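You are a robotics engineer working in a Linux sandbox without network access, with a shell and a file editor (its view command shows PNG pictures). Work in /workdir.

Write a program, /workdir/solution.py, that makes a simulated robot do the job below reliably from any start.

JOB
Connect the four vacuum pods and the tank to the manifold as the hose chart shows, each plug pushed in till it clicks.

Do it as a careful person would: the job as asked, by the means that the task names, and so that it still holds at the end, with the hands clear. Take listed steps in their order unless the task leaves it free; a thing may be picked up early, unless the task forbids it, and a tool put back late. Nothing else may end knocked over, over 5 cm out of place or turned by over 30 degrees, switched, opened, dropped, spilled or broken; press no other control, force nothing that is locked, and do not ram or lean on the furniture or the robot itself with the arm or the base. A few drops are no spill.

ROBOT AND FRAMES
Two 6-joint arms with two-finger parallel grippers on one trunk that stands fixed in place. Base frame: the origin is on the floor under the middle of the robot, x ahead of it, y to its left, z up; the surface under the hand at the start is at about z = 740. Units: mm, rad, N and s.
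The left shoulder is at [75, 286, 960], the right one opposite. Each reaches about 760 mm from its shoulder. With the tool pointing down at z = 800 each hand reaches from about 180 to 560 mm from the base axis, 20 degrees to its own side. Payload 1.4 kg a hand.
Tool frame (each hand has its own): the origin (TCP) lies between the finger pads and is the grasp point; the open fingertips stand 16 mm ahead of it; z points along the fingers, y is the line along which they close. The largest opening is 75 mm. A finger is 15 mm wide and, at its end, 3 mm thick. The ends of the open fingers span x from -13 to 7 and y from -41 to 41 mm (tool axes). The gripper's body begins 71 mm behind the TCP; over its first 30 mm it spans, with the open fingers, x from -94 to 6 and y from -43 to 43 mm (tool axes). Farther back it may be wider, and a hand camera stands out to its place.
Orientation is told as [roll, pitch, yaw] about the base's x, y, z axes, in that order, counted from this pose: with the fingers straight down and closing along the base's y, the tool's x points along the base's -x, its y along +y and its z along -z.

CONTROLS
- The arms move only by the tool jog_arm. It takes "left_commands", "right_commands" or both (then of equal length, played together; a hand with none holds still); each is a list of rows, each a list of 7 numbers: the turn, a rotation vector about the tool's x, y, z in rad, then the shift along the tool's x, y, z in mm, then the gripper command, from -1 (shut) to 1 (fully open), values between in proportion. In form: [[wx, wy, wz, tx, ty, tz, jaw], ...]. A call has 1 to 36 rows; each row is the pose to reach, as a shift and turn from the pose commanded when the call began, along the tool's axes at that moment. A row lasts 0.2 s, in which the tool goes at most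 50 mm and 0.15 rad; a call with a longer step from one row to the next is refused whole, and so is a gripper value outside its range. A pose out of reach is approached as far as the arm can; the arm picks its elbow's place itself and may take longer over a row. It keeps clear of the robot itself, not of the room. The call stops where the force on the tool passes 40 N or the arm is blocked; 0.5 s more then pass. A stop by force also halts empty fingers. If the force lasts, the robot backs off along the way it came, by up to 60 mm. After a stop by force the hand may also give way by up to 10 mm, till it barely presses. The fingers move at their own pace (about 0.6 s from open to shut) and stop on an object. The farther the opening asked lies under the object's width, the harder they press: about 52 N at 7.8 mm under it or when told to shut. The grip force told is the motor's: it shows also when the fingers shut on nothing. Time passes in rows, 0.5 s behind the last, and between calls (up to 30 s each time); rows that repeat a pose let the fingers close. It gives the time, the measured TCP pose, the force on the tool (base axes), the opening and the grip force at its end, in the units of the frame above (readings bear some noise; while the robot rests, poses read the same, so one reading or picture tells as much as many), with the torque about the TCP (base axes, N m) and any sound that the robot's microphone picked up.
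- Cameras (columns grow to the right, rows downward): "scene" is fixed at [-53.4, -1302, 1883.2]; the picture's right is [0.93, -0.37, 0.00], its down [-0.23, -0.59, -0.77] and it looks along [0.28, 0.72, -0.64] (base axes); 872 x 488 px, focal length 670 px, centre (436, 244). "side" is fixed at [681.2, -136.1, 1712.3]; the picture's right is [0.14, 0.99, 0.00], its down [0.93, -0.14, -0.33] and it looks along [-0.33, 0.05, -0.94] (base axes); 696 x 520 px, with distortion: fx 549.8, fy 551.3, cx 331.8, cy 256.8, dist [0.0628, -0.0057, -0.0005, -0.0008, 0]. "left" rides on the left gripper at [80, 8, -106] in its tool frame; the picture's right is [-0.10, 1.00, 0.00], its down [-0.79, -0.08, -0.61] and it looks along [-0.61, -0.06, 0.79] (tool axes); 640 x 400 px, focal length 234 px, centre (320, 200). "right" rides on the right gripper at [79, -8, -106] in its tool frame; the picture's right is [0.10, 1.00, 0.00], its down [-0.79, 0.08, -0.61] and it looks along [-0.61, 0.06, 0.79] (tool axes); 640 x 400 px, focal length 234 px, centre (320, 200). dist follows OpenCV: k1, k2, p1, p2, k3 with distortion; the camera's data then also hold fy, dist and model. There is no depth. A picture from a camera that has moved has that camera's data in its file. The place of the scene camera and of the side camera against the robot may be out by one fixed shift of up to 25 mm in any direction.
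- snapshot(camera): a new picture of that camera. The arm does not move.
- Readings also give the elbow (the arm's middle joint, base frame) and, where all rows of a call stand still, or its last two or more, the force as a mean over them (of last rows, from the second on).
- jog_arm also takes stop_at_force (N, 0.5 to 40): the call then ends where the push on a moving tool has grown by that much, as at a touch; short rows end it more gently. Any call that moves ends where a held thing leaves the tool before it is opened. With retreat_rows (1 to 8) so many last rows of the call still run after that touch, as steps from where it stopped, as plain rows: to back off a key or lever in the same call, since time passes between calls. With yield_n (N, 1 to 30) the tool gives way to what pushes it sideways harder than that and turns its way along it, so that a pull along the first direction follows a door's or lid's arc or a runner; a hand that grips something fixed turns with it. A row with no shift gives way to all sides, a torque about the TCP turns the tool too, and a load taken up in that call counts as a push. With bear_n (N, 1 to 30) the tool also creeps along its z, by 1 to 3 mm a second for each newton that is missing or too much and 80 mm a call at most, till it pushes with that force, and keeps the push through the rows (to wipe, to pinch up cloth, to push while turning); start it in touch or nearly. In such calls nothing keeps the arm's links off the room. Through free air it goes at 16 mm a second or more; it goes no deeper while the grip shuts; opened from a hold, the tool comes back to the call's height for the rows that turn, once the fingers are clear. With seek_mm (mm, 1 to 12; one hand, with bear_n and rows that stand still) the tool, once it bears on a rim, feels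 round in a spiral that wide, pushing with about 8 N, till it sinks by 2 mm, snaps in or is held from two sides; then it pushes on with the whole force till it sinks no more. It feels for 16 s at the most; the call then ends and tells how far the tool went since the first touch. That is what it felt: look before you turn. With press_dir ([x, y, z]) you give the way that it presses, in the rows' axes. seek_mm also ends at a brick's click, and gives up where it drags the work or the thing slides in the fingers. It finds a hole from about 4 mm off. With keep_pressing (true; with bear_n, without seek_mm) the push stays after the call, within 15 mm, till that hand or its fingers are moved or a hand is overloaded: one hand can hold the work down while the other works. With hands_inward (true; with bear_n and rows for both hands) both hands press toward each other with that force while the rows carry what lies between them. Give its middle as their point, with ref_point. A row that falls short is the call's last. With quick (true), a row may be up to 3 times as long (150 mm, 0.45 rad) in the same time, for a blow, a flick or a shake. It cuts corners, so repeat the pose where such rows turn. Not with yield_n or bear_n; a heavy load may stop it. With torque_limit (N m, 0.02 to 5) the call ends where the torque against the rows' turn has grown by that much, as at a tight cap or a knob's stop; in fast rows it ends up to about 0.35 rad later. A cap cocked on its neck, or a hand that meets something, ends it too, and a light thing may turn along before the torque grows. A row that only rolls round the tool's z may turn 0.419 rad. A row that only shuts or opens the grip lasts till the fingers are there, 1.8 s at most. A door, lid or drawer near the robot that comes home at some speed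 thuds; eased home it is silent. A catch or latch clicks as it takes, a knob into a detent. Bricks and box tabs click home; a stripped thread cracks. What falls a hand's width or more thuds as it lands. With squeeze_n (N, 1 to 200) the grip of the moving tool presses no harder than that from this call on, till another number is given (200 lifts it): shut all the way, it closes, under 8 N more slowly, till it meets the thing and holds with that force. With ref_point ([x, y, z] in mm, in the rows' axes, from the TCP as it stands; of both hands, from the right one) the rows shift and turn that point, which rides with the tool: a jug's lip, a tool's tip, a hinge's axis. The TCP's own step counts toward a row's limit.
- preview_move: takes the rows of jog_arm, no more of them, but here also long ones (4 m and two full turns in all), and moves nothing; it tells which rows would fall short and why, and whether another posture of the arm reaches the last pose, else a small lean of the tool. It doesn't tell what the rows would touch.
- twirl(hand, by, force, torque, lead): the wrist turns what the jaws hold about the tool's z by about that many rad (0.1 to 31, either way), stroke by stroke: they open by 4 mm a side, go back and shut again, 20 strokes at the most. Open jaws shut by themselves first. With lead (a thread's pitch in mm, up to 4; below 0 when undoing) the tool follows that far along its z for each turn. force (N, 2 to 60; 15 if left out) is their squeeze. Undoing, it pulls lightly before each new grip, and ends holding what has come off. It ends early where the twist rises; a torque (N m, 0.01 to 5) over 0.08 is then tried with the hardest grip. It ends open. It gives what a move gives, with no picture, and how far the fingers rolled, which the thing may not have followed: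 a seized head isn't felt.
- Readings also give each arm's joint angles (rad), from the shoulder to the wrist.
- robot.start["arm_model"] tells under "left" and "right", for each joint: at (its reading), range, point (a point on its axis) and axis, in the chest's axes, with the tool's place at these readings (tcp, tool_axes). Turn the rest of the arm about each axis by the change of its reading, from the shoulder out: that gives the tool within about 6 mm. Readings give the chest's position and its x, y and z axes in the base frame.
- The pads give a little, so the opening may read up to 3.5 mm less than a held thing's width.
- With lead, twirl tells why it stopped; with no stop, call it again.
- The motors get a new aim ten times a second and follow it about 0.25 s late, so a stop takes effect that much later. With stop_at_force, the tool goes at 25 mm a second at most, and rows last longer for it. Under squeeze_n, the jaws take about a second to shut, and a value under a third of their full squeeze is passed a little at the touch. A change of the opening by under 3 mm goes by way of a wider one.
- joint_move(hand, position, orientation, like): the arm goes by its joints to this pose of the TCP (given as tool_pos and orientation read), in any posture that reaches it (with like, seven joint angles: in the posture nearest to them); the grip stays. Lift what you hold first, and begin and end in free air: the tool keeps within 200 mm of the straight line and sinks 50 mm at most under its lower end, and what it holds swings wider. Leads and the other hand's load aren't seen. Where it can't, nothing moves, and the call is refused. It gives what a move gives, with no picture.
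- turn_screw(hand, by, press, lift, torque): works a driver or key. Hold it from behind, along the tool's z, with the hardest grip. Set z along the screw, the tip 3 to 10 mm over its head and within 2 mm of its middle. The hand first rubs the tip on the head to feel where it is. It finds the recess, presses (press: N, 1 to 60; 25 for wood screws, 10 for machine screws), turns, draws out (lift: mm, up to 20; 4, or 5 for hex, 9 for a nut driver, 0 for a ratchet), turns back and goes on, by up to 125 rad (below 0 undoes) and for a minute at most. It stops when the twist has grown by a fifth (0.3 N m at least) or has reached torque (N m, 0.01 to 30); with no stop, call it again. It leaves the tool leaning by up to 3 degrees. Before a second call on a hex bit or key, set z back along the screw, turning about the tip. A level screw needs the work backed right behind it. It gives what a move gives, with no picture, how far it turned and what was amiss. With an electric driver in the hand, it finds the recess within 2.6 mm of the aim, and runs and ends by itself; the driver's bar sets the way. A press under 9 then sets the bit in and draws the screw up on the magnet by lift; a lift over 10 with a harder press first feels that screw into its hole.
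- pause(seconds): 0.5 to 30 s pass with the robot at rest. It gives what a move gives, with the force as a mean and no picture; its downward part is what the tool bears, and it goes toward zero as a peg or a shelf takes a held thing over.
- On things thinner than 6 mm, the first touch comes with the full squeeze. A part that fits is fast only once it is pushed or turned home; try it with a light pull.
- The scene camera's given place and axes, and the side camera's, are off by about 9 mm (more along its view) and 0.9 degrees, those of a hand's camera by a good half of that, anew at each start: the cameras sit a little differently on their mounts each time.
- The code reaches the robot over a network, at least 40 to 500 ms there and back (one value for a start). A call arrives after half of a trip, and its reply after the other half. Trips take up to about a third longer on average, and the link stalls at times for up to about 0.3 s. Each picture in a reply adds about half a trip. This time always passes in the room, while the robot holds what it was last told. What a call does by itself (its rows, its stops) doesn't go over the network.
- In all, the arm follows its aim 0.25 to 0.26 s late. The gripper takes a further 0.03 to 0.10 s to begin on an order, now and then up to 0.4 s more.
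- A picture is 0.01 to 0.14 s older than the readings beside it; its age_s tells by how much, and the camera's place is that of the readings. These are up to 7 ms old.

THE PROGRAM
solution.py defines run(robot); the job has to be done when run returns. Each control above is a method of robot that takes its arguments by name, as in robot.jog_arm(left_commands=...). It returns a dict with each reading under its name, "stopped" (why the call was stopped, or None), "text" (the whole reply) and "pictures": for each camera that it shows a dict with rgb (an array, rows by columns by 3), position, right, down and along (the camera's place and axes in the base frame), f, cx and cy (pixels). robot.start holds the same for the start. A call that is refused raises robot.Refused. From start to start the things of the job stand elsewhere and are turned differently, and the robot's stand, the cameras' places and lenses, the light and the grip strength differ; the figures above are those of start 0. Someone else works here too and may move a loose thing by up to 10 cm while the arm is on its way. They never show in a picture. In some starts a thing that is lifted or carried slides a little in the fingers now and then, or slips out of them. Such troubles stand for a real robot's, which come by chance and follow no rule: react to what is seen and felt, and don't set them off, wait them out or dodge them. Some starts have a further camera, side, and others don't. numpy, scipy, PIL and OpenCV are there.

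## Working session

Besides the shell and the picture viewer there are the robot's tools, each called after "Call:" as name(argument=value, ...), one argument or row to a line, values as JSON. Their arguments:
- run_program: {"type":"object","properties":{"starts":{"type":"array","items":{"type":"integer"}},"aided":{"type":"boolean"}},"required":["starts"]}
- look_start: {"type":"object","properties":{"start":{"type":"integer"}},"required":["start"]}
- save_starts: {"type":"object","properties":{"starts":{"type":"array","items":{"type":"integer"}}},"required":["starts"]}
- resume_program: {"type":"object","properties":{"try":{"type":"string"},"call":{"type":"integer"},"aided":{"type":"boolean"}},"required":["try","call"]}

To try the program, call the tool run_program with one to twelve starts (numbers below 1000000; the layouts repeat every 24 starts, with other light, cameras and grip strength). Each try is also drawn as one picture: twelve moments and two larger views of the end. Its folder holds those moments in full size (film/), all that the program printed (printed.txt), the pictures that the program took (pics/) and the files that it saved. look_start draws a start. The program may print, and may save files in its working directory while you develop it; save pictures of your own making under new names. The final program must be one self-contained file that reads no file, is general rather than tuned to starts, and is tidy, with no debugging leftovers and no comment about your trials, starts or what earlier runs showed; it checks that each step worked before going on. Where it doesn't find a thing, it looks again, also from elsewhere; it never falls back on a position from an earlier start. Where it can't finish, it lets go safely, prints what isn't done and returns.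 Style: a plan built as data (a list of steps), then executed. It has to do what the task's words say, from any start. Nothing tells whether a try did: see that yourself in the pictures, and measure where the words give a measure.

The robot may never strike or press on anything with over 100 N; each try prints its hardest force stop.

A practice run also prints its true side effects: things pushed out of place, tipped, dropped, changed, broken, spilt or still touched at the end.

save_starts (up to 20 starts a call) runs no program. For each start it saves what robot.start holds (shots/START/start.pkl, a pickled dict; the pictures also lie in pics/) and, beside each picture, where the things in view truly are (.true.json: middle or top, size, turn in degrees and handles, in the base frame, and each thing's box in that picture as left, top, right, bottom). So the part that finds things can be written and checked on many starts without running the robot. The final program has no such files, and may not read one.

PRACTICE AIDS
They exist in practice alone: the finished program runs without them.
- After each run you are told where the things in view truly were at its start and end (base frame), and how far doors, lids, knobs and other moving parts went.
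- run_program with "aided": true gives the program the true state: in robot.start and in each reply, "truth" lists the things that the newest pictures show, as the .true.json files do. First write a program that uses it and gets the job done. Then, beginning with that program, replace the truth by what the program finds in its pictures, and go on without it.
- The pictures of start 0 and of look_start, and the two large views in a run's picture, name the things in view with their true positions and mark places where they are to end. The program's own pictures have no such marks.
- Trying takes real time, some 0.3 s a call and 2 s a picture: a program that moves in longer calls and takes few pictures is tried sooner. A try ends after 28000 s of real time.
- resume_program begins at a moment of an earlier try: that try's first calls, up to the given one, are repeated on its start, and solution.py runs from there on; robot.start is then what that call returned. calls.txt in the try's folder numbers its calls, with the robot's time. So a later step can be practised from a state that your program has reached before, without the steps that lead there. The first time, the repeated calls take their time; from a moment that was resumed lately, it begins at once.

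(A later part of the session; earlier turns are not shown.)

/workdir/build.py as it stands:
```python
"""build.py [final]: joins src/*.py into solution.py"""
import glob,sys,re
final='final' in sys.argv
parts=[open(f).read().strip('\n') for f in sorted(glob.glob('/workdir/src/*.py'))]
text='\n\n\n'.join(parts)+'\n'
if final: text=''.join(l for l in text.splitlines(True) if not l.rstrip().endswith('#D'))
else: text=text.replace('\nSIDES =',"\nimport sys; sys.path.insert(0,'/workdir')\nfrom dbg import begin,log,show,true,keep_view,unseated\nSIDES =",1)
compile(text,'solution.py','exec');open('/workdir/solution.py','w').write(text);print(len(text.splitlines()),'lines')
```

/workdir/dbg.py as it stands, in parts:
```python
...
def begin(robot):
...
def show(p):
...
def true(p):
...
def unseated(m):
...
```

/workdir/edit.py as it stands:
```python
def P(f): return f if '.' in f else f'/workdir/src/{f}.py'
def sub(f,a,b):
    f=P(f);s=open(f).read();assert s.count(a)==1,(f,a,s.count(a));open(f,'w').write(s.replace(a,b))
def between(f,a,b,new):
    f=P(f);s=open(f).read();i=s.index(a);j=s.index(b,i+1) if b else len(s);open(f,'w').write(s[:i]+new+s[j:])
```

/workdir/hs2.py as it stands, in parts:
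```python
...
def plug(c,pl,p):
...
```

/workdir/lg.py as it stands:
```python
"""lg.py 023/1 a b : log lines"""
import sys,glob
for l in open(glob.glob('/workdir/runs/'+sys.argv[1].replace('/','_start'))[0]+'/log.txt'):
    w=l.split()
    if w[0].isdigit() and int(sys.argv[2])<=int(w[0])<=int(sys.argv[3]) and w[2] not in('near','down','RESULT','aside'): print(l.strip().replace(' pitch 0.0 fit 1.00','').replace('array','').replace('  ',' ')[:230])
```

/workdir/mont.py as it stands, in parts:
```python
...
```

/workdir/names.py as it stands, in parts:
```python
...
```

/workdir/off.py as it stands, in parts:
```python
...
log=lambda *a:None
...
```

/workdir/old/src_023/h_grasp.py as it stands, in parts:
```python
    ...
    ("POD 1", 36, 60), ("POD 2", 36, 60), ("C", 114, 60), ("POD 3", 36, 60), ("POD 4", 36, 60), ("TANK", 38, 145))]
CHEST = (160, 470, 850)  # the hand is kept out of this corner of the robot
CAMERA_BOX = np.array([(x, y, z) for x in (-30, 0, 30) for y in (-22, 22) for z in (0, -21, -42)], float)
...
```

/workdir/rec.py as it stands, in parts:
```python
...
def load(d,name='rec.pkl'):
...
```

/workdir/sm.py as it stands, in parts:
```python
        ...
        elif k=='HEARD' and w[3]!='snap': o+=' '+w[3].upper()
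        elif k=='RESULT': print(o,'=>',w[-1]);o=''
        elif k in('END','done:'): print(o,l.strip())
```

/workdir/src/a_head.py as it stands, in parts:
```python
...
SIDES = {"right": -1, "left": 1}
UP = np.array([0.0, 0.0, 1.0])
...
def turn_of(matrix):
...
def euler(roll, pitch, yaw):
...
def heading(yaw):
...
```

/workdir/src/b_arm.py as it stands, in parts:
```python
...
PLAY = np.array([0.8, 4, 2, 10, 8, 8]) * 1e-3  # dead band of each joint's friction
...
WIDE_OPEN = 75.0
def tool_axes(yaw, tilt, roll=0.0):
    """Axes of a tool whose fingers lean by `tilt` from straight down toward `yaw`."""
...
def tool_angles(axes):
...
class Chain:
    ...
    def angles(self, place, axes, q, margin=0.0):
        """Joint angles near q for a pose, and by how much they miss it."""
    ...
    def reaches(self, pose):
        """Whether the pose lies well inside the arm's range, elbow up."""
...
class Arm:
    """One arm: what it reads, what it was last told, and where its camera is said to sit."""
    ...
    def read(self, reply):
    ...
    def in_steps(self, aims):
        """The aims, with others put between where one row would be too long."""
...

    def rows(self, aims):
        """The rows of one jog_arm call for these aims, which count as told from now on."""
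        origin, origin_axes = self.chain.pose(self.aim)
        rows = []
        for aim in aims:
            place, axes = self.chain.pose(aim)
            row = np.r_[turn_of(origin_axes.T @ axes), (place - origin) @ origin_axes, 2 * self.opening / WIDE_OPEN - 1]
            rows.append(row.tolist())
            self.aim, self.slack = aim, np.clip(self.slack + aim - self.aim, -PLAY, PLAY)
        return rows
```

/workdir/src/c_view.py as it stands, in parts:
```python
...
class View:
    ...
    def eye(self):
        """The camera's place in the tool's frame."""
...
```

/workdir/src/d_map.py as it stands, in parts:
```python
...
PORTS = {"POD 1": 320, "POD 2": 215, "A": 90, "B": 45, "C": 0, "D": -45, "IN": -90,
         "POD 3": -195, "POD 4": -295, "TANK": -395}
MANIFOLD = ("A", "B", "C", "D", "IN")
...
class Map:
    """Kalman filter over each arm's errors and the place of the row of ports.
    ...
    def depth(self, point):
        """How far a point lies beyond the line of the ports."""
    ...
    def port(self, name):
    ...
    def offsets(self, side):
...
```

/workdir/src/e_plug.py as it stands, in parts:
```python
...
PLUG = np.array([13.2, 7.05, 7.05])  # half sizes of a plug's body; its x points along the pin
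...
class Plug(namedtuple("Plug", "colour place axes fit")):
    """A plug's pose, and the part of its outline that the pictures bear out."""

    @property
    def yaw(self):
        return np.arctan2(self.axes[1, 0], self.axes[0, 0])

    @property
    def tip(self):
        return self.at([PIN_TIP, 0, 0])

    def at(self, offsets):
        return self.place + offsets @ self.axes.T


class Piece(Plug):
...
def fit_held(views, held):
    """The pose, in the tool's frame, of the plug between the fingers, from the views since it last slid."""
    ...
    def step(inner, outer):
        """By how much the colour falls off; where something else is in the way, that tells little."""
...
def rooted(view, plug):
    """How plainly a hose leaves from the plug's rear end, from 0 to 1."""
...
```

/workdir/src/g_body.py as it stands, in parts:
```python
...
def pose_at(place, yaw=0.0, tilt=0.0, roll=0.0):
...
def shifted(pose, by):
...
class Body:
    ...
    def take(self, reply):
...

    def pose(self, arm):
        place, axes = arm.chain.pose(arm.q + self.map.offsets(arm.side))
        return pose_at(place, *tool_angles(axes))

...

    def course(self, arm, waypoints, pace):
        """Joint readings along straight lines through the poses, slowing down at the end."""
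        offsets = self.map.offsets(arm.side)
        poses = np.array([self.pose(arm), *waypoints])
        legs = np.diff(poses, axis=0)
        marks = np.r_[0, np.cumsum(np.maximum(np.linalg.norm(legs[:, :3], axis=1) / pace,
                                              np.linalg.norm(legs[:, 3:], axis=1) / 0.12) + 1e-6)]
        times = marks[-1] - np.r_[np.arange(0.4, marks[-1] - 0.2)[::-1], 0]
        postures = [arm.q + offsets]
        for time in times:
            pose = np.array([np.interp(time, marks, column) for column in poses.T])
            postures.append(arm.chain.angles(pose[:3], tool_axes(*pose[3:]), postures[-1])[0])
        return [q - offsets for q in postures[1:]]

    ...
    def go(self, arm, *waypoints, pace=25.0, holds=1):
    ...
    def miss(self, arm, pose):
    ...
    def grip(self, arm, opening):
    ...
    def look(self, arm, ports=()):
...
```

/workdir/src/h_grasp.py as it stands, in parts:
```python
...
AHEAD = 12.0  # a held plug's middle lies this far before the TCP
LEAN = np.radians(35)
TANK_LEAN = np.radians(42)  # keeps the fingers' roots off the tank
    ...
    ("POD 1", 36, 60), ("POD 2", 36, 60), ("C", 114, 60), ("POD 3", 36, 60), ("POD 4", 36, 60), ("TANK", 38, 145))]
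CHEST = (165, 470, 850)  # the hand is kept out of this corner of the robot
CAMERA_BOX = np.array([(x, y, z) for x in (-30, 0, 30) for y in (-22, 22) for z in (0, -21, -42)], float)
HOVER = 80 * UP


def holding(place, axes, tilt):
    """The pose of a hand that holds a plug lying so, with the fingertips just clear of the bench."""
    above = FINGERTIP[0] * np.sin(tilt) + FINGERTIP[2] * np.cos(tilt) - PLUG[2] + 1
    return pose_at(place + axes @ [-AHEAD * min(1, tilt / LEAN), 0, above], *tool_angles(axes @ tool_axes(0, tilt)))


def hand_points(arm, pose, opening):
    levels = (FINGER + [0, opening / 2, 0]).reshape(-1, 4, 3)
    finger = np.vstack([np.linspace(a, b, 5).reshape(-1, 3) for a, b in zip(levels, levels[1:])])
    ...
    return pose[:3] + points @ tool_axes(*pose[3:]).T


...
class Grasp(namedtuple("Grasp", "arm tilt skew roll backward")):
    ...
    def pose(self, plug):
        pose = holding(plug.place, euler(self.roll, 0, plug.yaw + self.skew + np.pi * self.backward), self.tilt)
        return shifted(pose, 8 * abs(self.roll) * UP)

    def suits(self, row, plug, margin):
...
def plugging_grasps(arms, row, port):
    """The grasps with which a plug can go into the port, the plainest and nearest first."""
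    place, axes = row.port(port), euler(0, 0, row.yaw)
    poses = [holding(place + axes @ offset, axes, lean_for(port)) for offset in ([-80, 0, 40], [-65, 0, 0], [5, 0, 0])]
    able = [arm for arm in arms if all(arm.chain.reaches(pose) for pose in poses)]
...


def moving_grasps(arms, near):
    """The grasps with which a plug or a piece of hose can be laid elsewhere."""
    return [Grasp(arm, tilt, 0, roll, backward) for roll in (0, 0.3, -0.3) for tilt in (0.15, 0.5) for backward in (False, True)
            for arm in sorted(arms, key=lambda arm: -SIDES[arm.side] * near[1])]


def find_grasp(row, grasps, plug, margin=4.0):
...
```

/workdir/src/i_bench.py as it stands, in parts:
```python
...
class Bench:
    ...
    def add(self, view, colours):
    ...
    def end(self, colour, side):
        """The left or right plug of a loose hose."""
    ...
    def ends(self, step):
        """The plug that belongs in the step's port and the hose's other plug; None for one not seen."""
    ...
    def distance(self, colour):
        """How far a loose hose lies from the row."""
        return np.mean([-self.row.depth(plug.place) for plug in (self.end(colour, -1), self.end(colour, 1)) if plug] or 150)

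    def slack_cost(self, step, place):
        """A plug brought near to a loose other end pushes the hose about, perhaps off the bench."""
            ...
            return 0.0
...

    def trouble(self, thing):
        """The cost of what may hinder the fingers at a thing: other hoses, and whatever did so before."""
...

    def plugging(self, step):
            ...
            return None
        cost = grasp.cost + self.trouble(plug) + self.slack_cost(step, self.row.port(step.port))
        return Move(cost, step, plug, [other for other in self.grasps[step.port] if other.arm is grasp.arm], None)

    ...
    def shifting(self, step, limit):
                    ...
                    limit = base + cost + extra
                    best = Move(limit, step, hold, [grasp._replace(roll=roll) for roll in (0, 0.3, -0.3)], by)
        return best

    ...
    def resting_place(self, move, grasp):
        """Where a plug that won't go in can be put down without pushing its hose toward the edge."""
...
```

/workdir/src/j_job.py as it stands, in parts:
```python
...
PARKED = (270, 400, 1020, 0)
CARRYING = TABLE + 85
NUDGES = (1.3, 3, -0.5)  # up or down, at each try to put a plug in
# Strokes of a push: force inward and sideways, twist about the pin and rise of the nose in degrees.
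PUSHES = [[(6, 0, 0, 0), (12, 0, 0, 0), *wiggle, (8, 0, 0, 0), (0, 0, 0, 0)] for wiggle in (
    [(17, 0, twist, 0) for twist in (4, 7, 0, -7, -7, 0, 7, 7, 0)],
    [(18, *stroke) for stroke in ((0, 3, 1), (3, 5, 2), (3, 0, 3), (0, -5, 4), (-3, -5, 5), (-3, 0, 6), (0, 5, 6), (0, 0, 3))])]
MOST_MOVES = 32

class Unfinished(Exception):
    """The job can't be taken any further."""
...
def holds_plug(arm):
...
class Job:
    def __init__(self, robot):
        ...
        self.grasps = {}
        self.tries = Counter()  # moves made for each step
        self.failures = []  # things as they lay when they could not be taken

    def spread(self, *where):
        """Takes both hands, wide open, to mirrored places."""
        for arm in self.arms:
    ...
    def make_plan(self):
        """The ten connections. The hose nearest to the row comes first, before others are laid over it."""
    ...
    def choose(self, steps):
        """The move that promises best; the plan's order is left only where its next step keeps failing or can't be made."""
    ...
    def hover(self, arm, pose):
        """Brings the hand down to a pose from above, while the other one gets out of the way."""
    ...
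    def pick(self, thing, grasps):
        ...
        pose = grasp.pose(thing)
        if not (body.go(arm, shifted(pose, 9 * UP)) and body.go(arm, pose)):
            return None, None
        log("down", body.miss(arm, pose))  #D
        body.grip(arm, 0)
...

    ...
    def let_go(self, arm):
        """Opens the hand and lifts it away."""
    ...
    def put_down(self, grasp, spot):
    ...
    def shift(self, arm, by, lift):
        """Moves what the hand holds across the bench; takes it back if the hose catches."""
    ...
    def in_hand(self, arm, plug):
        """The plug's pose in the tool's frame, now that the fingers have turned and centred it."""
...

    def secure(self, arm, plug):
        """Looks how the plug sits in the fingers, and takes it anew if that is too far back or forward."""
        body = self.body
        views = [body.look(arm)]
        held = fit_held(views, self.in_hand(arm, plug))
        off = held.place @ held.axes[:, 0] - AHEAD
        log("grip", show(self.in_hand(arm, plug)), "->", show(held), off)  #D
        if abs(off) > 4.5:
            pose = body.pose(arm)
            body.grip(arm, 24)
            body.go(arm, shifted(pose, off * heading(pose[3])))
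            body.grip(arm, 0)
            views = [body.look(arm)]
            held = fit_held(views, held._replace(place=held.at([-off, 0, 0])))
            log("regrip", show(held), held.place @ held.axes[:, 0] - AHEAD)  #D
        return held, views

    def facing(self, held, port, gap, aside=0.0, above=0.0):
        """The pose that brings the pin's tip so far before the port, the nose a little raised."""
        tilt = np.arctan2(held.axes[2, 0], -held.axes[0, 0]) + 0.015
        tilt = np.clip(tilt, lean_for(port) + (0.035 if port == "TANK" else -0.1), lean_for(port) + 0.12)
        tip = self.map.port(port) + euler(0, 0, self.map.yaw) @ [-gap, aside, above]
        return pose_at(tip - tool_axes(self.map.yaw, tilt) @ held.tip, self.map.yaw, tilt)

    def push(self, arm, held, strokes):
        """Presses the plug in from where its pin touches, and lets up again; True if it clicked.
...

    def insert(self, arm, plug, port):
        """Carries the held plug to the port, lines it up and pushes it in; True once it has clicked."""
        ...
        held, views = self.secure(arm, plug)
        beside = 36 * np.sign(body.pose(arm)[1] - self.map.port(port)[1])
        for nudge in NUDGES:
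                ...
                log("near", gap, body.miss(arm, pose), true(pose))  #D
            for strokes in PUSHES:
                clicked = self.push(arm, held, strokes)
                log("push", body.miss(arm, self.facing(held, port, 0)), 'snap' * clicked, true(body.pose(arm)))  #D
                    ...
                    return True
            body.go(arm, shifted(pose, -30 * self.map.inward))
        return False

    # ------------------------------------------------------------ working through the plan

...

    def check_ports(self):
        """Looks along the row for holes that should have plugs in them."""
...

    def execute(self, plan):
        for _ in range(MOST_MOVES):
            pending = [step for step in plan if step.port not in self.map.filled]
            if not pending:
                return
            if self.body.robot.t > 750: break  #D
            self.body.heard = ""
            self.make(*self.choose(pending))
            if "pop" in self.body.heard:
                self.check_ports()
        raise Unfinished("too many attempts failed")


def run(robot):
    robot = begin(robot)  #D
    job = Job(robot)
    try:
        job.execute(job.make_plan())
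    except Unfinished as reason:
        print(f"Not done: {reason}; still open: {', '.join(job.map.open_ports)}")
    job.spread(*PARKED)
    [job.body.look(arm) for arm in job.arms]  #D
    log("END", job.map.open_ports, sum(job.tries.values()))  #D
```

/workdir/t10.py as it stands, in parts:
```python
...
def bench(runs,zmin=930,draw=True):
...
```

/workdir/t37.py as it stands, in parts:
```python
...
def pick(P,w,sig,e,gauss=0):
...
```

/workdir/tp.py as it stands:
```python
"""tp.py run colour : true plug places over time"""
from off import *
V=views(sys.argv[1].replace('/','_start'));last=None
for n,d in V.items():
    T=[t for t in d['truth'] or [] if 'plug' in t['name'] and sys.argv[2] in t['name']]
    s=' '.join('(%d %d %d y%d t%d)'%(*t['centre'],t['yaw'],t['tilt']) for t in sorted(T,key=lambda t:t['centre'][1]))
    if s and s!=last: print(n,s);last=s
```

```bash
cd /workdir && cat > t39.py <<'EOF'
from off import *
import pickle
st=pickle.load(open('shots/0/start.pkl','rb'));arms=[Arm(st,s) for s in SIDES]
print(arms[0].chain.low,arms[0].chain.high)
def q_of(arm,pose):
    ch=arm.chain;axes=tool_axes(*pose[3:]);wrist=pose[:3]-200*axes[:,2]-ch.points[0];swing=np.arctan2(wrist[1],wrist[0])
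    return ch.angles(pose[:3],axes,np.array([swing,0.5,1.8,0.6,1.57,np.clip(swing-pose[3],-2,2)]))
for x in (420,470,520):
  for y in range(-140,281,40):
    o=''
    for lean in (LEAN,TANK_LEAN):
      pose=holding(np.array([x+5,y,771.]),np.eye(3),lean);q,e=q_of(arms[0],pose)
      o+=' | %s e%.1f %s'%(q,e,arms[0].chain.reaches(pose))
    print(x,y,o)
EOF
OMP_NUM_THREADS=1 python t39.py; cat t38.py | head -40
```

```text
[-2.58 -1.54  0.03 -1.54  0.03 -2.06] [3.02 2.06 3.05 1.54 3.11 2.06]
420 -140  | [ 0.50  0.44  2.24 -0.09  1.85  0.42] e0.0 True | [ 0.53  0.43  2.35 -0.30  1.91  0.41] e0.0 True
420 -100  | [ 0.60  0.50  2.13 -0.02  1.90  0.51] e0.0 True | [ 0.63  0.48  2.25 -0.22  1.98  0.50] e0.0 True
420 -60  | [0.69 0.57 2.01 0.07 1.94 0.59] e0.0 True | [ 0.72  0.55  2.12 -0.12  2.03  0.58] e0.0 True
420 -20  | [0.76 0.65 1.86 0.16 1.98 0.66] e0.0 True | [ 0.80  0.62  1.97 -0.02  2.07  0.65] e0.0 True
420 20  | [0.83 0.73 1.69 0.27 2.01 0.73] e0.0 True | [0.86 0.71 1.81 0.10 2.10 0.71] e0.0 True
420 60  | [0.89 0.84 1.50 0.39 2.03 0.79] e0.0 True | [0.92 0.80 1.62 0.22 2.13 0.77] e0.0 True
420 100  | [0.94 0.96 1.26 0.53 2.05 0.84] e0.0 True | [0.97 0.92 1.39 0.36 2.16 0.83] e0.0 True
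420 140  | [0.98 1.12 0.94 0.71 2.07 0.89] e0.0 True | [1.01 1.06 1.11 0.53 2.17 0.87] e0.0 True
420 180  | [1.02 1.41 0.36 1.02 2.08 0.93] e3.4 False | [1.05 1.28 0.67 0.77 2.19 0.92] e0.0 True
420 220  | [1.06 1.50 0.20 1.09 2.09 0.96] e39.1 False | [1.08 1.51 0.20 1.01 2.20 0.95] e26.7 False
420 260  | [1.09 1.50 0.20 1.07 2.10 0.98] e69.5 False | [1.11 1.52 0.20 0.99 2.21 0.96] e57.6 False
470 -140  | [ 0.44  0.56  2.03 -0.02  1.82  0.36] e0.0 True | [ 0.46  0.54  2.16 -0.23  1.87  0.35] e0.0 True
470 -100  | [0.53 0.62 1.93 0.05 1.86 0.44] e0.0 True | [ 0.55  0.59  2.06 -0.16  1.93  0.43] e0.0 True
470 -60  | [0.61 0.68 1.81 0.13 1.91 0.52] e0.0 True | [ 0.64  0.65  1.94 -0.07  1.98  0.50] e0.0 True
470 -20  | [0.68 0.76 1.66 0.22 1.94 0.59] e0.0 True | [0.71 0.72 1.79 0.03 2.02 0.57] e0.0 True
470 20  | [0.75 0.85 1.49 0.33 1.97 0.65] e0.0 True | [0.78 0.81 1.63 0.14 2.06 0.63] e0.0 True
470 60  | [0.81 0.95 1.28 0.46 2.00 0.71] e0.0 True | [0.84 0.91 1.43 0.27 2.09 0.69] e0.0 True
470 100  | [0.86 1.09 1.00 0.62 2.02 0.76] e0.0 True | [0.89 1.03 1.18 0.41 2.12 0.74] e0.0 True
470 140  | [0.91 1.34 0.51 0.88 2.04 0.81] e0.0 True | [0.94 1.20 0.84 0.61 2.14 0.79] e0.0 True
470 180  | [0.95 1.50 0.20 1.04 2.05 0.85] e30.2 False | [0.98 1.51 0.20 0.96 2.16 0.83] e15.4 False
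470 220  | [0.99 1.50 0.20 1.02 2.07 0.88] e58.9 False | [1.01 1.52 0.20 0.94 2.17 0.86] e45.1 False
470 260  | [1.02 1.51 0.20 1.01 2.07 0.90] e88.6 False | [1.04 1.53 0.20 0.93 2.18 0.88] e75.1 False
520 -140  | [0.39 0.69 1.80 0.08 1.79 0.32] e0.0 True | [ 0.40  0.66  1.94 -0.15  1.84  0.31] e0.0 True
520 -100  | [0.47 0.74 1.70 0.14 1.83 0.39] e0.0 True | [ 0.49  0.71  1.84 -0.08  1.89  0.38] e0.0 True
520 -60  | [0.55 0.81 1.57 0.22 1.87 0.46] e0.0 True | [0.57 0.77 1.72 0.01 1.94 0.44] e0.0 True
520 -20  | [0.62 0.89 1.42 0.32 1.91 0.53] e0.0 True | [0.64 0.84 1.57 0.10 1.98 0.51] e0.0 True
520 20  | [0.68 0.98 1.23 0.43 1.94 0.59] e0.0 True | [0.71 0.93 1.40 0.22 2.02 0.57] e0.0 True
520 60  | [0.74 1.11 0.97 0.58 1.97 0.64] e0.0 True | [0.77 1.03 1.18 0.35 2.05 0.62] e0.0 True
520 100  | [0.79 1.33 0.53 0.82 1.99 0.69] e0.0 True | [0.82 1.19 0.88 0.53 2.08 0.67] e0.0 True
520 140  | [0.84 1.50 0.20 0.99 2.01 0.74] e27.5 False | [0.87 1.47 0.31 0.84 2.11 0.72] e14.6 False
520 180  | [0.88 1.51 0.20 0.98 2.03 0.77] e54.1 False | [0.91 1.52 0.20 0.89 2.12 0.75] e38.5 False
520 220  | [0.92 1.51 0.20 0.97 2.04 0.80] e81.9 False | [0.95 1.53 0.20 0.88 2.14 0.78] e66.7 False
520 260  | [0.96 1.51 0.20 0.96 2.04 0.84] e111.0 False | [0.98 1.53 0.20 0.87 2.15 0.81] e96.2 False
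from off import *
import pickle
H=pickle.load(open('held.pkl','rb'));R=[]
for S in H:
    v=mkview(S['views'][0][1]);p=Plug(*S['prior']);p=fit_rear(v,p)
    w=p._replace(place=v.tool_place+v.tool_axes@p.place,axes=v.tool_axes@p.axes)
    R.append((round(float(rooted(v,w)),2),round(float(p.fit),2),S['run'],v.n,p.colour))
print(sorted(R)[:22])
```

```bash
cd /workdir && cp -r src old/src_025 && cat > /tmp/e1.py <<'EOF'
import sys; sys.path.insert(0,'/workdir')
from edit import *
# --- grasps
sub('h_grasp','CHEST = (165, 470, 850)','CHEST = (160, 470, 850)')
sub('h_grasp','HOVER = 80 * UP\n','HOVER = 80 * UP\nROLLS = (0, 0.3, -0.3, 0.55, -0.55)\n')
sub('h_grasp','FINGERTIP[0] * np.sin(tilt) +','FINGERTIP[0] * abs(np.sin(tilt)) +')
sub('h_grasp','''        pose = holding(plug.place, euler(self.roll, 0, plug.yaw + self.skew + np.pi * self.backward), self.tilt)
        return shifted(pose, 8 * abs(self.roll) * UP)
''','''        dip = plug.dip if plug.dip > 0.1 and not self.backward else 0
        pose = holding(plug.place, euler(self.roll, dip, plug.yaw + self.skew + np.pi * self.backward), self.tilt)
        return pose if isinstance(plug, Piece) else shifted(pose, 8 * abs(self.roll) * UP)
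''')
sub('e_plug','''    @property
    def tip(self):''','''    @property
    def dip(self):
        return -np.arcsin(self.axes[2, 0])

    @property
    def tip(self):''')
sub('h_grasp','[-65, 0, 0], [5, 0, 0])]','[-65, 0, 0], [35, 0, 0])]')
sub('h_grasp','''for roll in (0, 0.3, -0.3)]
    return sorted''','''for roll in ROLLS[:3]]
    return sorted''')
sub('h_grasp','''for roll in (0, 0.3, -0.3) for tilt in (0.15, 0.5) for backward''','''for roll in ROLLS for tilt in (0.15, 0.5, -0.2) for backward''')
s=open('/workdir/src/i_bench.py').read().replace('for roll in (0, 0.3, -0.3)]','for roll in ROLLS]');open('/workdir/src/i_bench.py','w').write(s)
# --- order
sub('i_bench','''        """How far a loose hose lies from the row."""
        return np.mean([-self.row.depth(plug.place) for plug in (self.end(colour, -1), self.end(colour, 1)) if plug] or 150)
''','''        """How far a loose hose lies from the row; an end that doesn't show may lie on the fixtures."""
        return np.mean([-self.row.depth(plug.place) if plug else 0 for plug in (self.end(colour, -1), self.end(colour, 1))])
''')
between('i_bench','    def slack_cost','    def trouble','''    def slack_cost(self, step):
        """A plug brought near to a loose other end pushes the hose about, perhaps off the bench."""
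        other, inner = self.ends(step)[1], step.port in MANIFOLD
        if step.other_port in self.row.filled:
            return 0.0
        if not other:
            return 20.0 * inner
        awkward = inner and not find_grasp(self.row, self.grasps[step.other_port], other)
        spare = max(0, 450 - np.linalg.norm(other.place - self.row.port(step.port)))
        return spare / 30 * (1 + max(0, 340 - other.place[0]) / 30) + 8 * awkward

''')
s=open('/workdir/src/i_bench.py').read().replace('self.slack_cost(step, self.row.port(step.port))','self.slack_cost(step)');open('/workdir/src/i_bench.py','w').write(s)
# --- body
between('g_body','    def pose(self, arm):','    def course','''    def pose(self, arm, q=None):
        """The pose of the hand, now or at these joint readings."""
        place, axes = arm.chain.pose((arm.q if q is None else q) + self.map.offsets(arm.side))
        return pose_at(place, *tool_angles(axes))

    def play(self, aims, holds=0):
        """Sends each arm through its aims; False if the robot stopped on the way."""
        aims = {arm: arm.in_steps(own) for arm, own in aims.items()}
        count = max(map(len, aims.values())) + holds
        for first in range(0, count, 36):
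            parts = {arm: [own[min(k, len(own) - 1)] for k in range(first, min(first + 36, count))] for arm, own in aims.items()}
            try:
                reply = self.robot.jog_arm(**{f"{arm.side}_commands": arm.rows(part) for arm, part in parts.items()})
            except self.robot.Refused as refusal:  #D
                log("STOPPED refused", refusal)  #D
                return False  #D
            except self.robot.Refused:
                return False
            self.take(reply)
            for arm, part in parts.items():
                arm.told(part)
            halted = [arm for arm in parts if reply["stopped"] or f"{arm.side} hand out of reach" in reply["text"]]
            if halted: log("STOPPED", reply["stopped"] or [(k, v) for k, v in reply.items() if "out of reach" in k], [self.pose(arm) for arm in aims])  #D
            for arm in halted:
                arm.aim, arm.slack = arm.q, np.zeros(6)
            if halted:
                return False
        return True

''')
between('b_arm','    def rows(self, aims):',None,'''    def rows(self, aims):
        """The rows of one jog_arm call for these aims."""
        origin, origin_axes = self.chain.pose(self.aim)
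        return [np.r_[turn_of(origin_axes.T @ axes), (place - origin) @ origin_axes, 2 * self.opening / WIDE_OPEN - 1].tolist()
                for place, axes in map(self.chain.pose, aims)]

    def told(self, aims):
        for aim in aims:
            self.aim, self.slack = aim, np.clip(self.slack + aim - self.aim, -PLAY, PLAY)
''')
# --- job
sub('j_job','NUDGES = (1.3, 3, -0.5)','NUDGES = (1.3, 0, 3.5)')
sub('j_job','''        self.failures = []  # things as they lay when they could not be taken
''','''        self.failures = []  # things as they lay when they could not be taken
        self.clicks = {}  # for each port, how the arm stood and held the plug when it clicked
        self.proved = set()  # ports whose plugs were home after the last hose was moved
''')
sub('j_job','''        if not (body.go(arm, shifted(pose, 9 * UP)) and body.go(arm, pose)):
            return None, None
''','''        if not body.go(arm, shifted(pose, 8 * UP)):
            return None, None
        arm.opening -= 10  # so that the fingertips come down between the thing and a hose beside it
        if not (body.play({arm: [arm.aim]}) and body.go(arm, pose)):
            return None, None
''')
between('j_job','    def secure','    def facing','''    def secure(self, arm, plug):
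        """Looks how the plug sits in the fingers, and takes it anew if that is too far back or forward.

        Gives the plug in the tool's frame, or None if it is of no use as it sits, and the view of it.
        """
        body, held = self.body, self.in_hand(arm, plug)
        for allowed in (4.5, 8):
            view = body.look(arm)
            held = fit_held([view], held)
            off = held.place @ held.axes[:, 0] - AHEAD
            hose = rooted(view, held._replace(place=view.tool_place + view.tool_axes @ held.place, axes=view.tool_axes @ held.axes))
            log("grip" if allowed < 5 else "regrip", show(self.in_hand(arm, plug)), "->", show(held), "root", hose, off)  #D
            if hose > 0.3 and abs(off) < allowed:
                return held, view
            if hose <= 0.3 or allowed == 8:
                break
            pose = body.pose(arm)
            body.grip(arm, 22)
            body.go(arm, shifted(pose, off * heading(pose[3])))
            body.grip(arm, 0)
            held = held._replace(place=held.at([-off, 0, 0]))
        return None, view

''')
EOF
python /tmp/e1.py && grep -n "def go\|def travel" src/g_body.py && cat rec.py && python lg.py 024/10 0 1000 | grep -E "near -3|push" | cut -c1-120 | head -60
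```

```text
70:    def travel(self, routes, pace=40.0, holds=2):
76:    def go(self, arm, *waypoints, pace=25.0, holds=1):
"""dev only: records every call with its reply"""
import pickle,sys,time,cv2,numpy as np
def pack(r,pics=True):
    r=dict(r);r['text']=r.get('text','')[:0]+'|'.join(l for l in r.get('text','').splitlines() if not l.startswith(('left_','right_','truth','chest')))[:900]
    r['pictures']={k:{**p,'rgb':cv2.imencode('.png',p['rgb'])[1] if pics else None} for k,p in r.get('pictures',{}).items() if k in('left','right')}
    return r
def unpack(r):
    r=dict(r);r['pictures']={k:{**p,'rgb':cv2.imdecode(p['rgb'],1)} for k,p in r['pictures'].items()};return r
class Rec:
    def __init__(s,robot):
        s.r=robot;s.start=robot.start;s.Refused=robot.Refused;s.f=open('rec.pkl','wb');s.n=0;s.last=robot.start;s.t=0;s.truth=None
        pickle.dump(('start',{},pack(robot.start)),s.f);sys.stdout=open('log.txt','w',1)
    def __getattr__(s,name):
        def f(**kw):
            r=getattr(s.r,name)(**kw);s.n+=1;s.last=r;s.t=r.get('t',s.t);s.truth=r.get('truth',s.truth);pickle.dump((name,kw,pack(r,False)),s.f);s.f.flush()
            if r.get('heard'): print('%d %.0f'%(s.n,s.t),'HEARD',r['heard'])
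            return r
        return f
def load(d,name='rec.pkl'):
    out=[];f=open(d+'/'+name,'rb')
    while True:
        try: out.append(pickle.load(f))
        except Exception: return out
42 65 push [11.1 1.1 -0.3] snap REL 9 0 -1 t92
77 126 push [11.9 -1.9 -0.0] snap REL 8 0 -1 t92
129 211 push [10.4 -1.5 1.1] snap REL 8 0 -1 t93
155 251 push [9.5 2.0 0.4] snap REL 9 0 -1 t92
181 288 push [ 1.8 1.5 -5.4] REL -1 2 1 t96
182 291 push [ 7.1 0.2 -5.5] REL 4 1 -1 t94
193 307 push [ 9.4 -0.4 0.9] REL 7 0 0 t92
194 311 push [11.0 0.6 1.3] snap REL 8 0 0 t90
217 346 push [ 9.5 -0.9 0.2] snap REL 9 0 -1 t92
254 405 push [6.0 1.1 1.0] snap REL 9 1 0 t91
277 442 push [ 6.0 -0.2 0.7] snap REL 8 0 -1 t93
314 499 push [10.9 0.8 0.4] snap REL 8 0 0 t91
337 535 push [11.7 -1.8 -0.5] snap REL 8 0 -1 t93
```

```bash
cd /workdir && cat > /tmp/e2.py <<'EOF'
import sys; sys.path.insert(0,'/workdir')
from edit import *
sub('h_grasp','''def hand_points''','''def overhang(held):
    """How much farther ahead than it should a plug sits in the fingers."""
    return held.place @ held.axes[:, 0] - AHEAD


def hand_points''')
between('j_job','    def secure','    def facing','''    def secure(self, arm, plug):
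        """Looks how the plug sits in the fingers, and takes it anew if that is too far back or forward.

        Gives the plug in the tool's frame and the view of it, or None if it can't be plugged in as it sits.
        """
        body = self.body
        view = body.look(arm)
        held = fit_held([view], self.in_hand(arm, plug))
        hose = rooted(view, held._replace(place=view.tool_place + view.tool_axes @ held.place, axes=view.tool_axes @ held.axes))
        log("grip", show(self.in_hand(arm, plug)), "->", show(held), "root", hose, overhang(held))  #D
        if hose < 0.3:
            return None
        if abs(overhang(held)) > 4.5:
            pose = body.pose(arm)
            body.grip(arm, 22)
            body.go(arm, shifted(pose, overhang(held) * heading(pose[3])))
            body.grip(arm, 0)
            view = body.look(arm)
            held = fit_held([view], held._replace(place=held.at([-overhang(held), 0, 0])))
            log("regrip", show(held), overhang(held))  #D
        return (held, view) if holds_plug(arm) and abs(overhang(held)) < 7.5 else None

''')
between('j_job','    def insert','        beside = 36','''    def press(self, arm, held, least):
        """Pushes at least so many times, and more if the plug goes deeper; True if it clicked."""
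        start = self.body.pose(arm)
        for count, strokes in enumerate(2 * PUSHES):
            if count >= least and self.body.miss(arm, start) @ self.map.inward < 4.5:
                break
            clicked = self.push(arm, held, strokes)
            log("push", self.body.miss(arm, start), 'snap' * clicked, true(self.body.pose(arm)))  #D
            if clicked:
                return True
        return False

    def insert(self, arm, port, held, view):
        """Carries the held plug to the port, lines it up and pushes it in; True once it has clicked."""
        body, views = self.body, [view]
''')
between('j_job','''            for strokes in PUSHES:
                clicked''','            body.go(arm, shifted(pose, -30','''            if self.press(arm, held, 2):
                self.clicks[port] = arm, arm.q, held
                return True
''')
between('j_job','    # ------------------------------------------------------------ working through the plan','    def check_ports','''    def prove(self, port):
        """Takes hold of a plug in its port again and presses it home, as a moved hose may have drawn it back."""
        body, (arm, q, held) = self.body, self.clicks[port]
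        pose = shifted(body.pose(arm, q), (overhang(held) - 1.5) * self.map.inward)
        arm.opening = 28
        if self.hover(arm, shifted(pose, 60 * UP - 20 * self.map.inward)) and body.go(arm, shifted(pose, 30 * UP), pose, holds=2):
            body.grip(arm, 0)
            log("PROVE", port, arm.gap, body.miss(arm, pose), true(pose))  #D
            if holds_plug(arm):
                self.press(arm, held._replace(place=held.at([1.5 - overhang(held), 0, 0])), 1)
                self.proved.add(port)
            elif arm.gap < PLUG[1]:
                self.map.filled.remove(port)
        self.let_go(arm)

    # ------------------------------------------------------------ working through the plan

    def make(self, move, bench):
        step, arm = move.step, move.grasps[0].arm
        log("MOVE", step.colour, step.port, arm.side, type(move.thing).__name__, show(move.thing), "TO " + str(move.by) if move.by is not None else "", move.cost)  #D
        self.tries[step] += 1
        self.proved.clear()
        grasp, thing = self.pick(move.thing, move.grasps)
        secured = grasp and move.by is None and self.secure(arm, thing)
        if grasp and move.by is not None:
            self.shift(arm, move.by, 45 if move.by[:3] @ thing.axes[:, 0] >= 0 else 14)
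        elif not secured:
            self.failures.append(move.thing)
        elif self.insert(arm, step.port, *secured):
            self.map.filled.add(step.port)
            self.proved.add(step.port)
        elif holds_plug(arm):
            self.put_down(grasp, bench.resting_place(move, grasp._replace(skew=0, roll=0)))
        self.let_go(arm)
        log("RESULT", step.port, bool(grasp), step.port in self.map.filled)  #D

''')
between('j_job','    def execute',None,'''    def execute(self, plan):
        """Makes the plan's connections, then goes over them once more."""
        for _ in range(MOST_MOVES):
            pending = [step for step in plan if step.port not in self.map.filled]
            unproved = [port for port in PORTS if port not in self.proved]
            if self.body.robot.t > 1000: break  #D
            self.body.heard = ""
            if pending:
                self.make(*self.choose(pending))
            elif unproved:
                self.prove(min(unproved, key=lambda port: self.clicks[port][0].side))
            else:
                return
            if "pop" in self.body.heard:
                self.proved.clear()
                self.check_ports()
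        raise Unfinished("too many attempts failed")


def run(robot):
    robot = begin(robot)  #D
    job = Job(robot)
    try:
        job.execute(job.make_plan())
    except Unfinished as reason:
        print(f"Not done: {reason}; still open: {', '.join(job.map.open_ports)}")
    job.spread(*PARKED)
    [job.body.look(arm) for arm in job.arms]  #D
    log("END", job.map.open_ports, sum(job.tries.values()), unseated(job.map))  #D
''')
sub('j_job','MOST_MOVES = 32','MOST_MOVES = 60')
sub('sm.py',"        elif k=='RESULT':","        elif k=='PROVE': o+=' ['+l.split('PROVE ')[1].split('.')[0].replace('POD ','P')+' '+(l.split('REL ')[1].split()[0] if 'REL' in l else '')+']'\n        elif k=='RESULT':")
EOF
python /tmp/e2.py && python build.py && python names.py; cat > t39.py <<'EOF'
from off import *
import pickle
st=pickle.load(open('shots/0/start.pkl','rb'));arms=[Arm(st,s) for s in SIDES]
for x in (420,470,520,545):
  for y in (-140,-75,-25,25,75,125,150):
    m=Map();m.state[36:38]=x,y
    print(x,y,[''.join(sorted({g.arm.side[0] for g in plugging_grasps(arms,m,p)})) for p in PORTS])
EOF
OMP_NUM_THREADS=1 python t39.py
```

```text
1543 lines
undefined set() unused set()
420 -140 ['l', 'lr', 'lr', 'lr', 'lr', 'r', 'r', 'r', 'r', 'r']
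420 -75 ['l', 'lr', 'lr', 'lr', 'lr', 'lr', 'r', 'r', 'r', 'r']
420 -25 ['l', 'l', 'lr', 'lr', 'lr', 'lr', 'lr', 'r', 'r', 'r']
420 25 ['l', 'l', 'lr', 'lr', 'lr', 'lr', 'lr', 'r', 'r', 'r']
420 75 ['l', 'l', 'l', 'lr', 'lr', 'lr', 'lr', 'lr', 'r', 'r']
420 125 ['l', 'l', 'l', 'l', 'lr', 'lr', 'lr', 'lr', 'r', 'r']
420 150 ['l', 'l', 'l', 'l', 'lr', 'lr', 'lr', 'lr', 'lr', 'r']
470 -140 ['l', 'lr', 'lr', 'lr', 'r', 'r', 'r', 'r', 'r', 'r']
470 -75 ['l', 'l', 'lr', 'lr', 'lr', 'lr', 'r', 'r', 'r', 'r']
470 -25 ['l', 'l', 'lr', 'lr', 'lr', 'lr', 'lr', 'r', 'r', 'r']
470 25 ['l', 'l', 'lr', 'lr', 'lr', 'lr', 'lr', 'r', 'r', 'r']
470 75 ['l', 'l', 'l', 'lr', 'lr', 'lr', 'lr', 'lr', 'r', 'r']
470 125 ['l', 'l', 'l', 'l', 'lr', 'lr', 'lr', 'lr', 'r', 'r']
470 150 ['l', 'l', 'l', 'l', 'l', 'lr', 'lr', 'lr', 'r', 'r']
520 -140 ['l', 'lr', 'lr', 'r', 'r', 'r', 'r', 'r', 'r', 'r']
520 -75 ['l', 'l', 'lr', 'lr', 'lr', 'r', 'r', 'r', 'r', 'r']
520 -25 ['l', 'l', 'lr', 'lr', 'lr', 'lr', 'r', 'r', 'r', 'r']
520 25 ['l', 'l', 'l', 'lr', 'lr', 'lr', 'lr', 'r', 'r', 'r']
520 75 ['l', 'l', 'l', 'l', 'lr', 'lr', 'lr', 'r', 'r', 'r']
520 125 ['l', 'l', 'l', 'l', 'l', 'lr', 'lr', 'lr', 'r', 'r']
520 150 ['l', 'l', 'l', 'l', 'l', 'l', 'lr', 'lr', 'r', 'r']
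545 -140 ['l', 'l', 'lr', 'r', 'r', 'r', 'r', 'r', 'r', 'r']
545 -75 ['l', 'l', 'lr', 'lr', 'r', 'r', 'r', 'r', 'r', 'r']
545 -25 ['l', 'l', 'l', 'lr', 'lr', 'r', 'r', 'r', 'r', 'r']
545 25 ['l', 'l', 'l', 'l', 'lr', 'lr', 'r', 'r', 'r', 'r']
545 75 ['l', 'l', 'l', 'l', 'l', 'lr', 'lr', 'r', 'r', 'r']
545 125 ['l', 'l', 'l', 'l', 'l', 'l', 'lr', 'r', 'r', 'r']
545 150 ['l', 'l', 'l', 'l', 'l', 'l', 'l', 'lr', 'r', 'r']
```

```bash
cd /workdir && cat > /tmp/e3.py <<'EOF'
import sys; sys.path.insert(0,'/workdir')
from edit import *
between('j_job','    def prove','    # ------------------------------------------------------------ working through the plan','''    def prove(self, port):
        """Takes hold of a plug in its port again and presses it home, as a moved hose may have drawn it back."""
        body, (arm, q, held) = self.body, self.clicks[port]
        self.tries[port] += 1
        ahead = overhang(held) - 1.5
        pose = shifted(body.pose(arm, q), ahead * self.map.inward)
        arm.opening = 28
        if self.hover(arm, shifted(pose, 60 * UP - 20 * self.map.inward)) and body.go(arm, shifted(pose, 30 * UP), pose, holds=2):
            body.grip(arm, 0)
        log("PROVE", port, arm.gap, body.miss(arm, pose), true(pose))  #D
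        if holds_plug(arm):
            self.press(arm, held._replace(place=held.at([-ahead, 0, 0])), 1)
            self.proved.add(port)
        self.let_go(arm)
        if port not in self.proved:
            self.check_ports()

''')
sub('j_job','''            unproved = [port for port in PORTS if port not in self.proved]
''','''            unproved = [port for port in PORTS if port not in self.proved and self.tries[port] < 4]
''')
sub('j_job','key=lambda port: self.clicks[port][0].side))','key=lambda port: (self.tries[port], self.clicks[port][0].side)))')
sub('j_job','# moves made for each step','# moves made for each step, and checks of each port')
EOF
python /tmp/e3.py && python build.py && python names.py; OMP_NUM_THREADS=1 python t9.py 024/1:207 024/14:26,131 024/5:235; python lg.py 024/14 0 40 | cut -c1-250
```

```text
1545 lines
undefined set() unused set()
024/1 207 4 views 3.0s
   blue D (346 -220 -64 f0.67) 6.0r | direct 0.2s
   black IN (253 31 90 f0.73) 1.8r | direct 0.0s
   yellow POD 1 (207 165 84 f0.65) None | 6.7 Plug (207 165) l t-0.2 by 68 83 -13 0.9s
024/14 26 6 views 7.1s
   green POD 4 (390 -258 -104 f0.74) 2.1r | direct 0.2s
   blue POD 2 (336 336 90 f0.81) 0.0l | direct 0.1s
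   red POD 3 (311 -368 -95 f0.75) 6.0r | direct 0.3s
   black TANK (408 43 -66 f0.57) 2.5r | direct 0.2s
   yellow POD 1 (260 218 89 f0.84) None | 4.9 Plug (260 218) l t0.1 by 59 0 -18 1.7s
024/14 131 6 views 5.8s
   blue POD 2 (340 331 80 f0.77) 3.0l | direct 0.1s
   black TANK (442 -81 -44 f0.76) 0.0r | direct 0.0s
   yellow POD 1 (263 218 89 f0.85) None | 4.9 Plug (263 218) l t0.1 by 30 59 -7 1.6s
024/5 235 4 views 3.5s
   red POD 3 (342 -312 -84 f0.83) 0.8r | direct 0.1s
   black TANK (309 -158 -89 f0.75) 6.1r | direct 1.8s
   yellow B (387 -122 -84 f0.68) 0.0l | direct 0.0s
9 10 survey [463.9 62.9 -0.0] [23, 17]
12 15 chart [('ybrygbkrgk', 43), ('bygrbykrgk', 1)]
15 26 seen red (313 -367 -105 0.74); yellow (261 217 89 0.85) (262 -304 -89 0.83); green (402 259 86 0.64) (389 -257 -100 0.66); blue (337 335 91 0.72) (371 -184 -80 0.68); black (365 381 85 0.78)
18 32 seen red (314 -366 -105 0.83); yellow (261 217 89 0.85) (262 -304 -89 0.83); green (408 254 85 0.67) (390 -255 -105 0.74); blue (340 332 89 0.85) (371 -179 -71 0.69); black (369 380 89 0.78)
21 38 seen red (314 -366 -105 0.83); yellow (261 217 89 0.85) (262 -304 -89 0.83); green (408 254 85 0.67) (390 -255 -105 0.74); blue (340 332 89 0.85) (371 -179 -71 0.69); black (364 379 86 0.80)
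24 43 seen red (456 136 69 0.72) (314 -366 -105 0.83); yellow (261 217 89 0.85) (262 -304 -89 0.83); green (404 262 91 0.76) (390 -258 -105 0.74); blue (340 332 89 0.85) (372 -186 -85 0.80); black (365 384 80 0.81) (408 43 -66 0.5
27 48 seen green (401 259 89 0.66) (389 -257 -105 0.66); red (447 134 71 0.63) (313 -367 -105 0.72); black (365 382 85 0.80); blue (336 335 91 0.73) (371 -184 -80 0.68); yellow (260 218 89 0.84) (262 -304 -89 0.83)
30 54 seen green (401 259 89 0.66) (391 -255 -105 0.74); red (447 134 71 0.63) (314 -368 -105 0.83); black (369 380 80 0.81); blue (340 332 89 0.85) (372 -181 -75 0.68); yellow (260 218 89 0.84) (262 -304 -89 0.83)
30 54 option POD 4 2.10 6 Plug None
30 54 MOVE green POD 4 right Plug green [ 391.0 -255.0 747.4] yaw -104.6 pitch 0.0 fit 0.74 2.10
32 60 high green [ 388.0 -259.0 747.4] yaw -104.6 pitch 0.0 fit 0.73 (0.6108652381980153, 0.42, 0, False)
34 63 low green [ 387.6 -257.4 747.4] yaw -103.8 pitch 1.8 fit 0.78 0.08 TRUE 405 -250 747 t90
37 68 gap 14.40
38 68 grip green [-4.0 -0.0 14.8] yaw -180.0 pitch 33.2 fit 0.78 -> green [-4.9 0.2 14.5] yaw 180.0 pitch 35.2 fit 0.45 0.40
```

```bash
cd /workdir && OMP_NUM_THREADS=1 python tp.py 024/14 black | head -20; OMP_NUM_THREADS=1 python tv.py 024/14:26,131
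```

```text
9 (506 -85 811 y90 t112) (367 390 747 y168 t90)
38 (506 -85 811 y90 t112) (367 390 747 y167 t90)
40 (506 -83 810 y90 t112) (366 390 747 y170 t90)
43 (506 -83 810 y90 t112) (366 390 747 y166 t90)
52 (506 -83 810 y90 t112) (366 390 747 y165 t90)
64 (506 -83 810 y90 t111) (366 391 747 y170 t90)
66 (483 -70 748 y-36 t88) (366 391 747 y51 t90)
69 (480 -70 748 y-34 t87) (366 389 747 y-87 t90)
78 (481 -71 748 y-31 t89) (366 389 747 y-109 t90)
87 (481 -71 748 y-31 t89) (366 389 747 y-107 t90)
89 (460 -70 749 y-35 t83) (366 389 747 y171 t90)
92 (455 -69 747 y-43 t90) (368 395 747 y-132 t90)
101 (457 -67 748 y-44 t89) (370 410 747 y61 t90)
110 (457 -67 748 y-44 t89) (370 410 747 y63 t90)
112 (457 -67 748 y-44 t88) (370 410 747 y67 t90)
115 (457 -67 748 y-44 t88) (370 410 747 y70 t90)
124 (456 -67 748 y-45 t87) (370 410 747 y68 t90)
139 (456 -67 748 y-45 t88) (370 410 748 y68 t91)
141 (476 -172 748 y-69 t88) (395 24 804 y25 t92)
144 (476 -171 748 y-23 t88) (411 -10 769 y4 t92)
```

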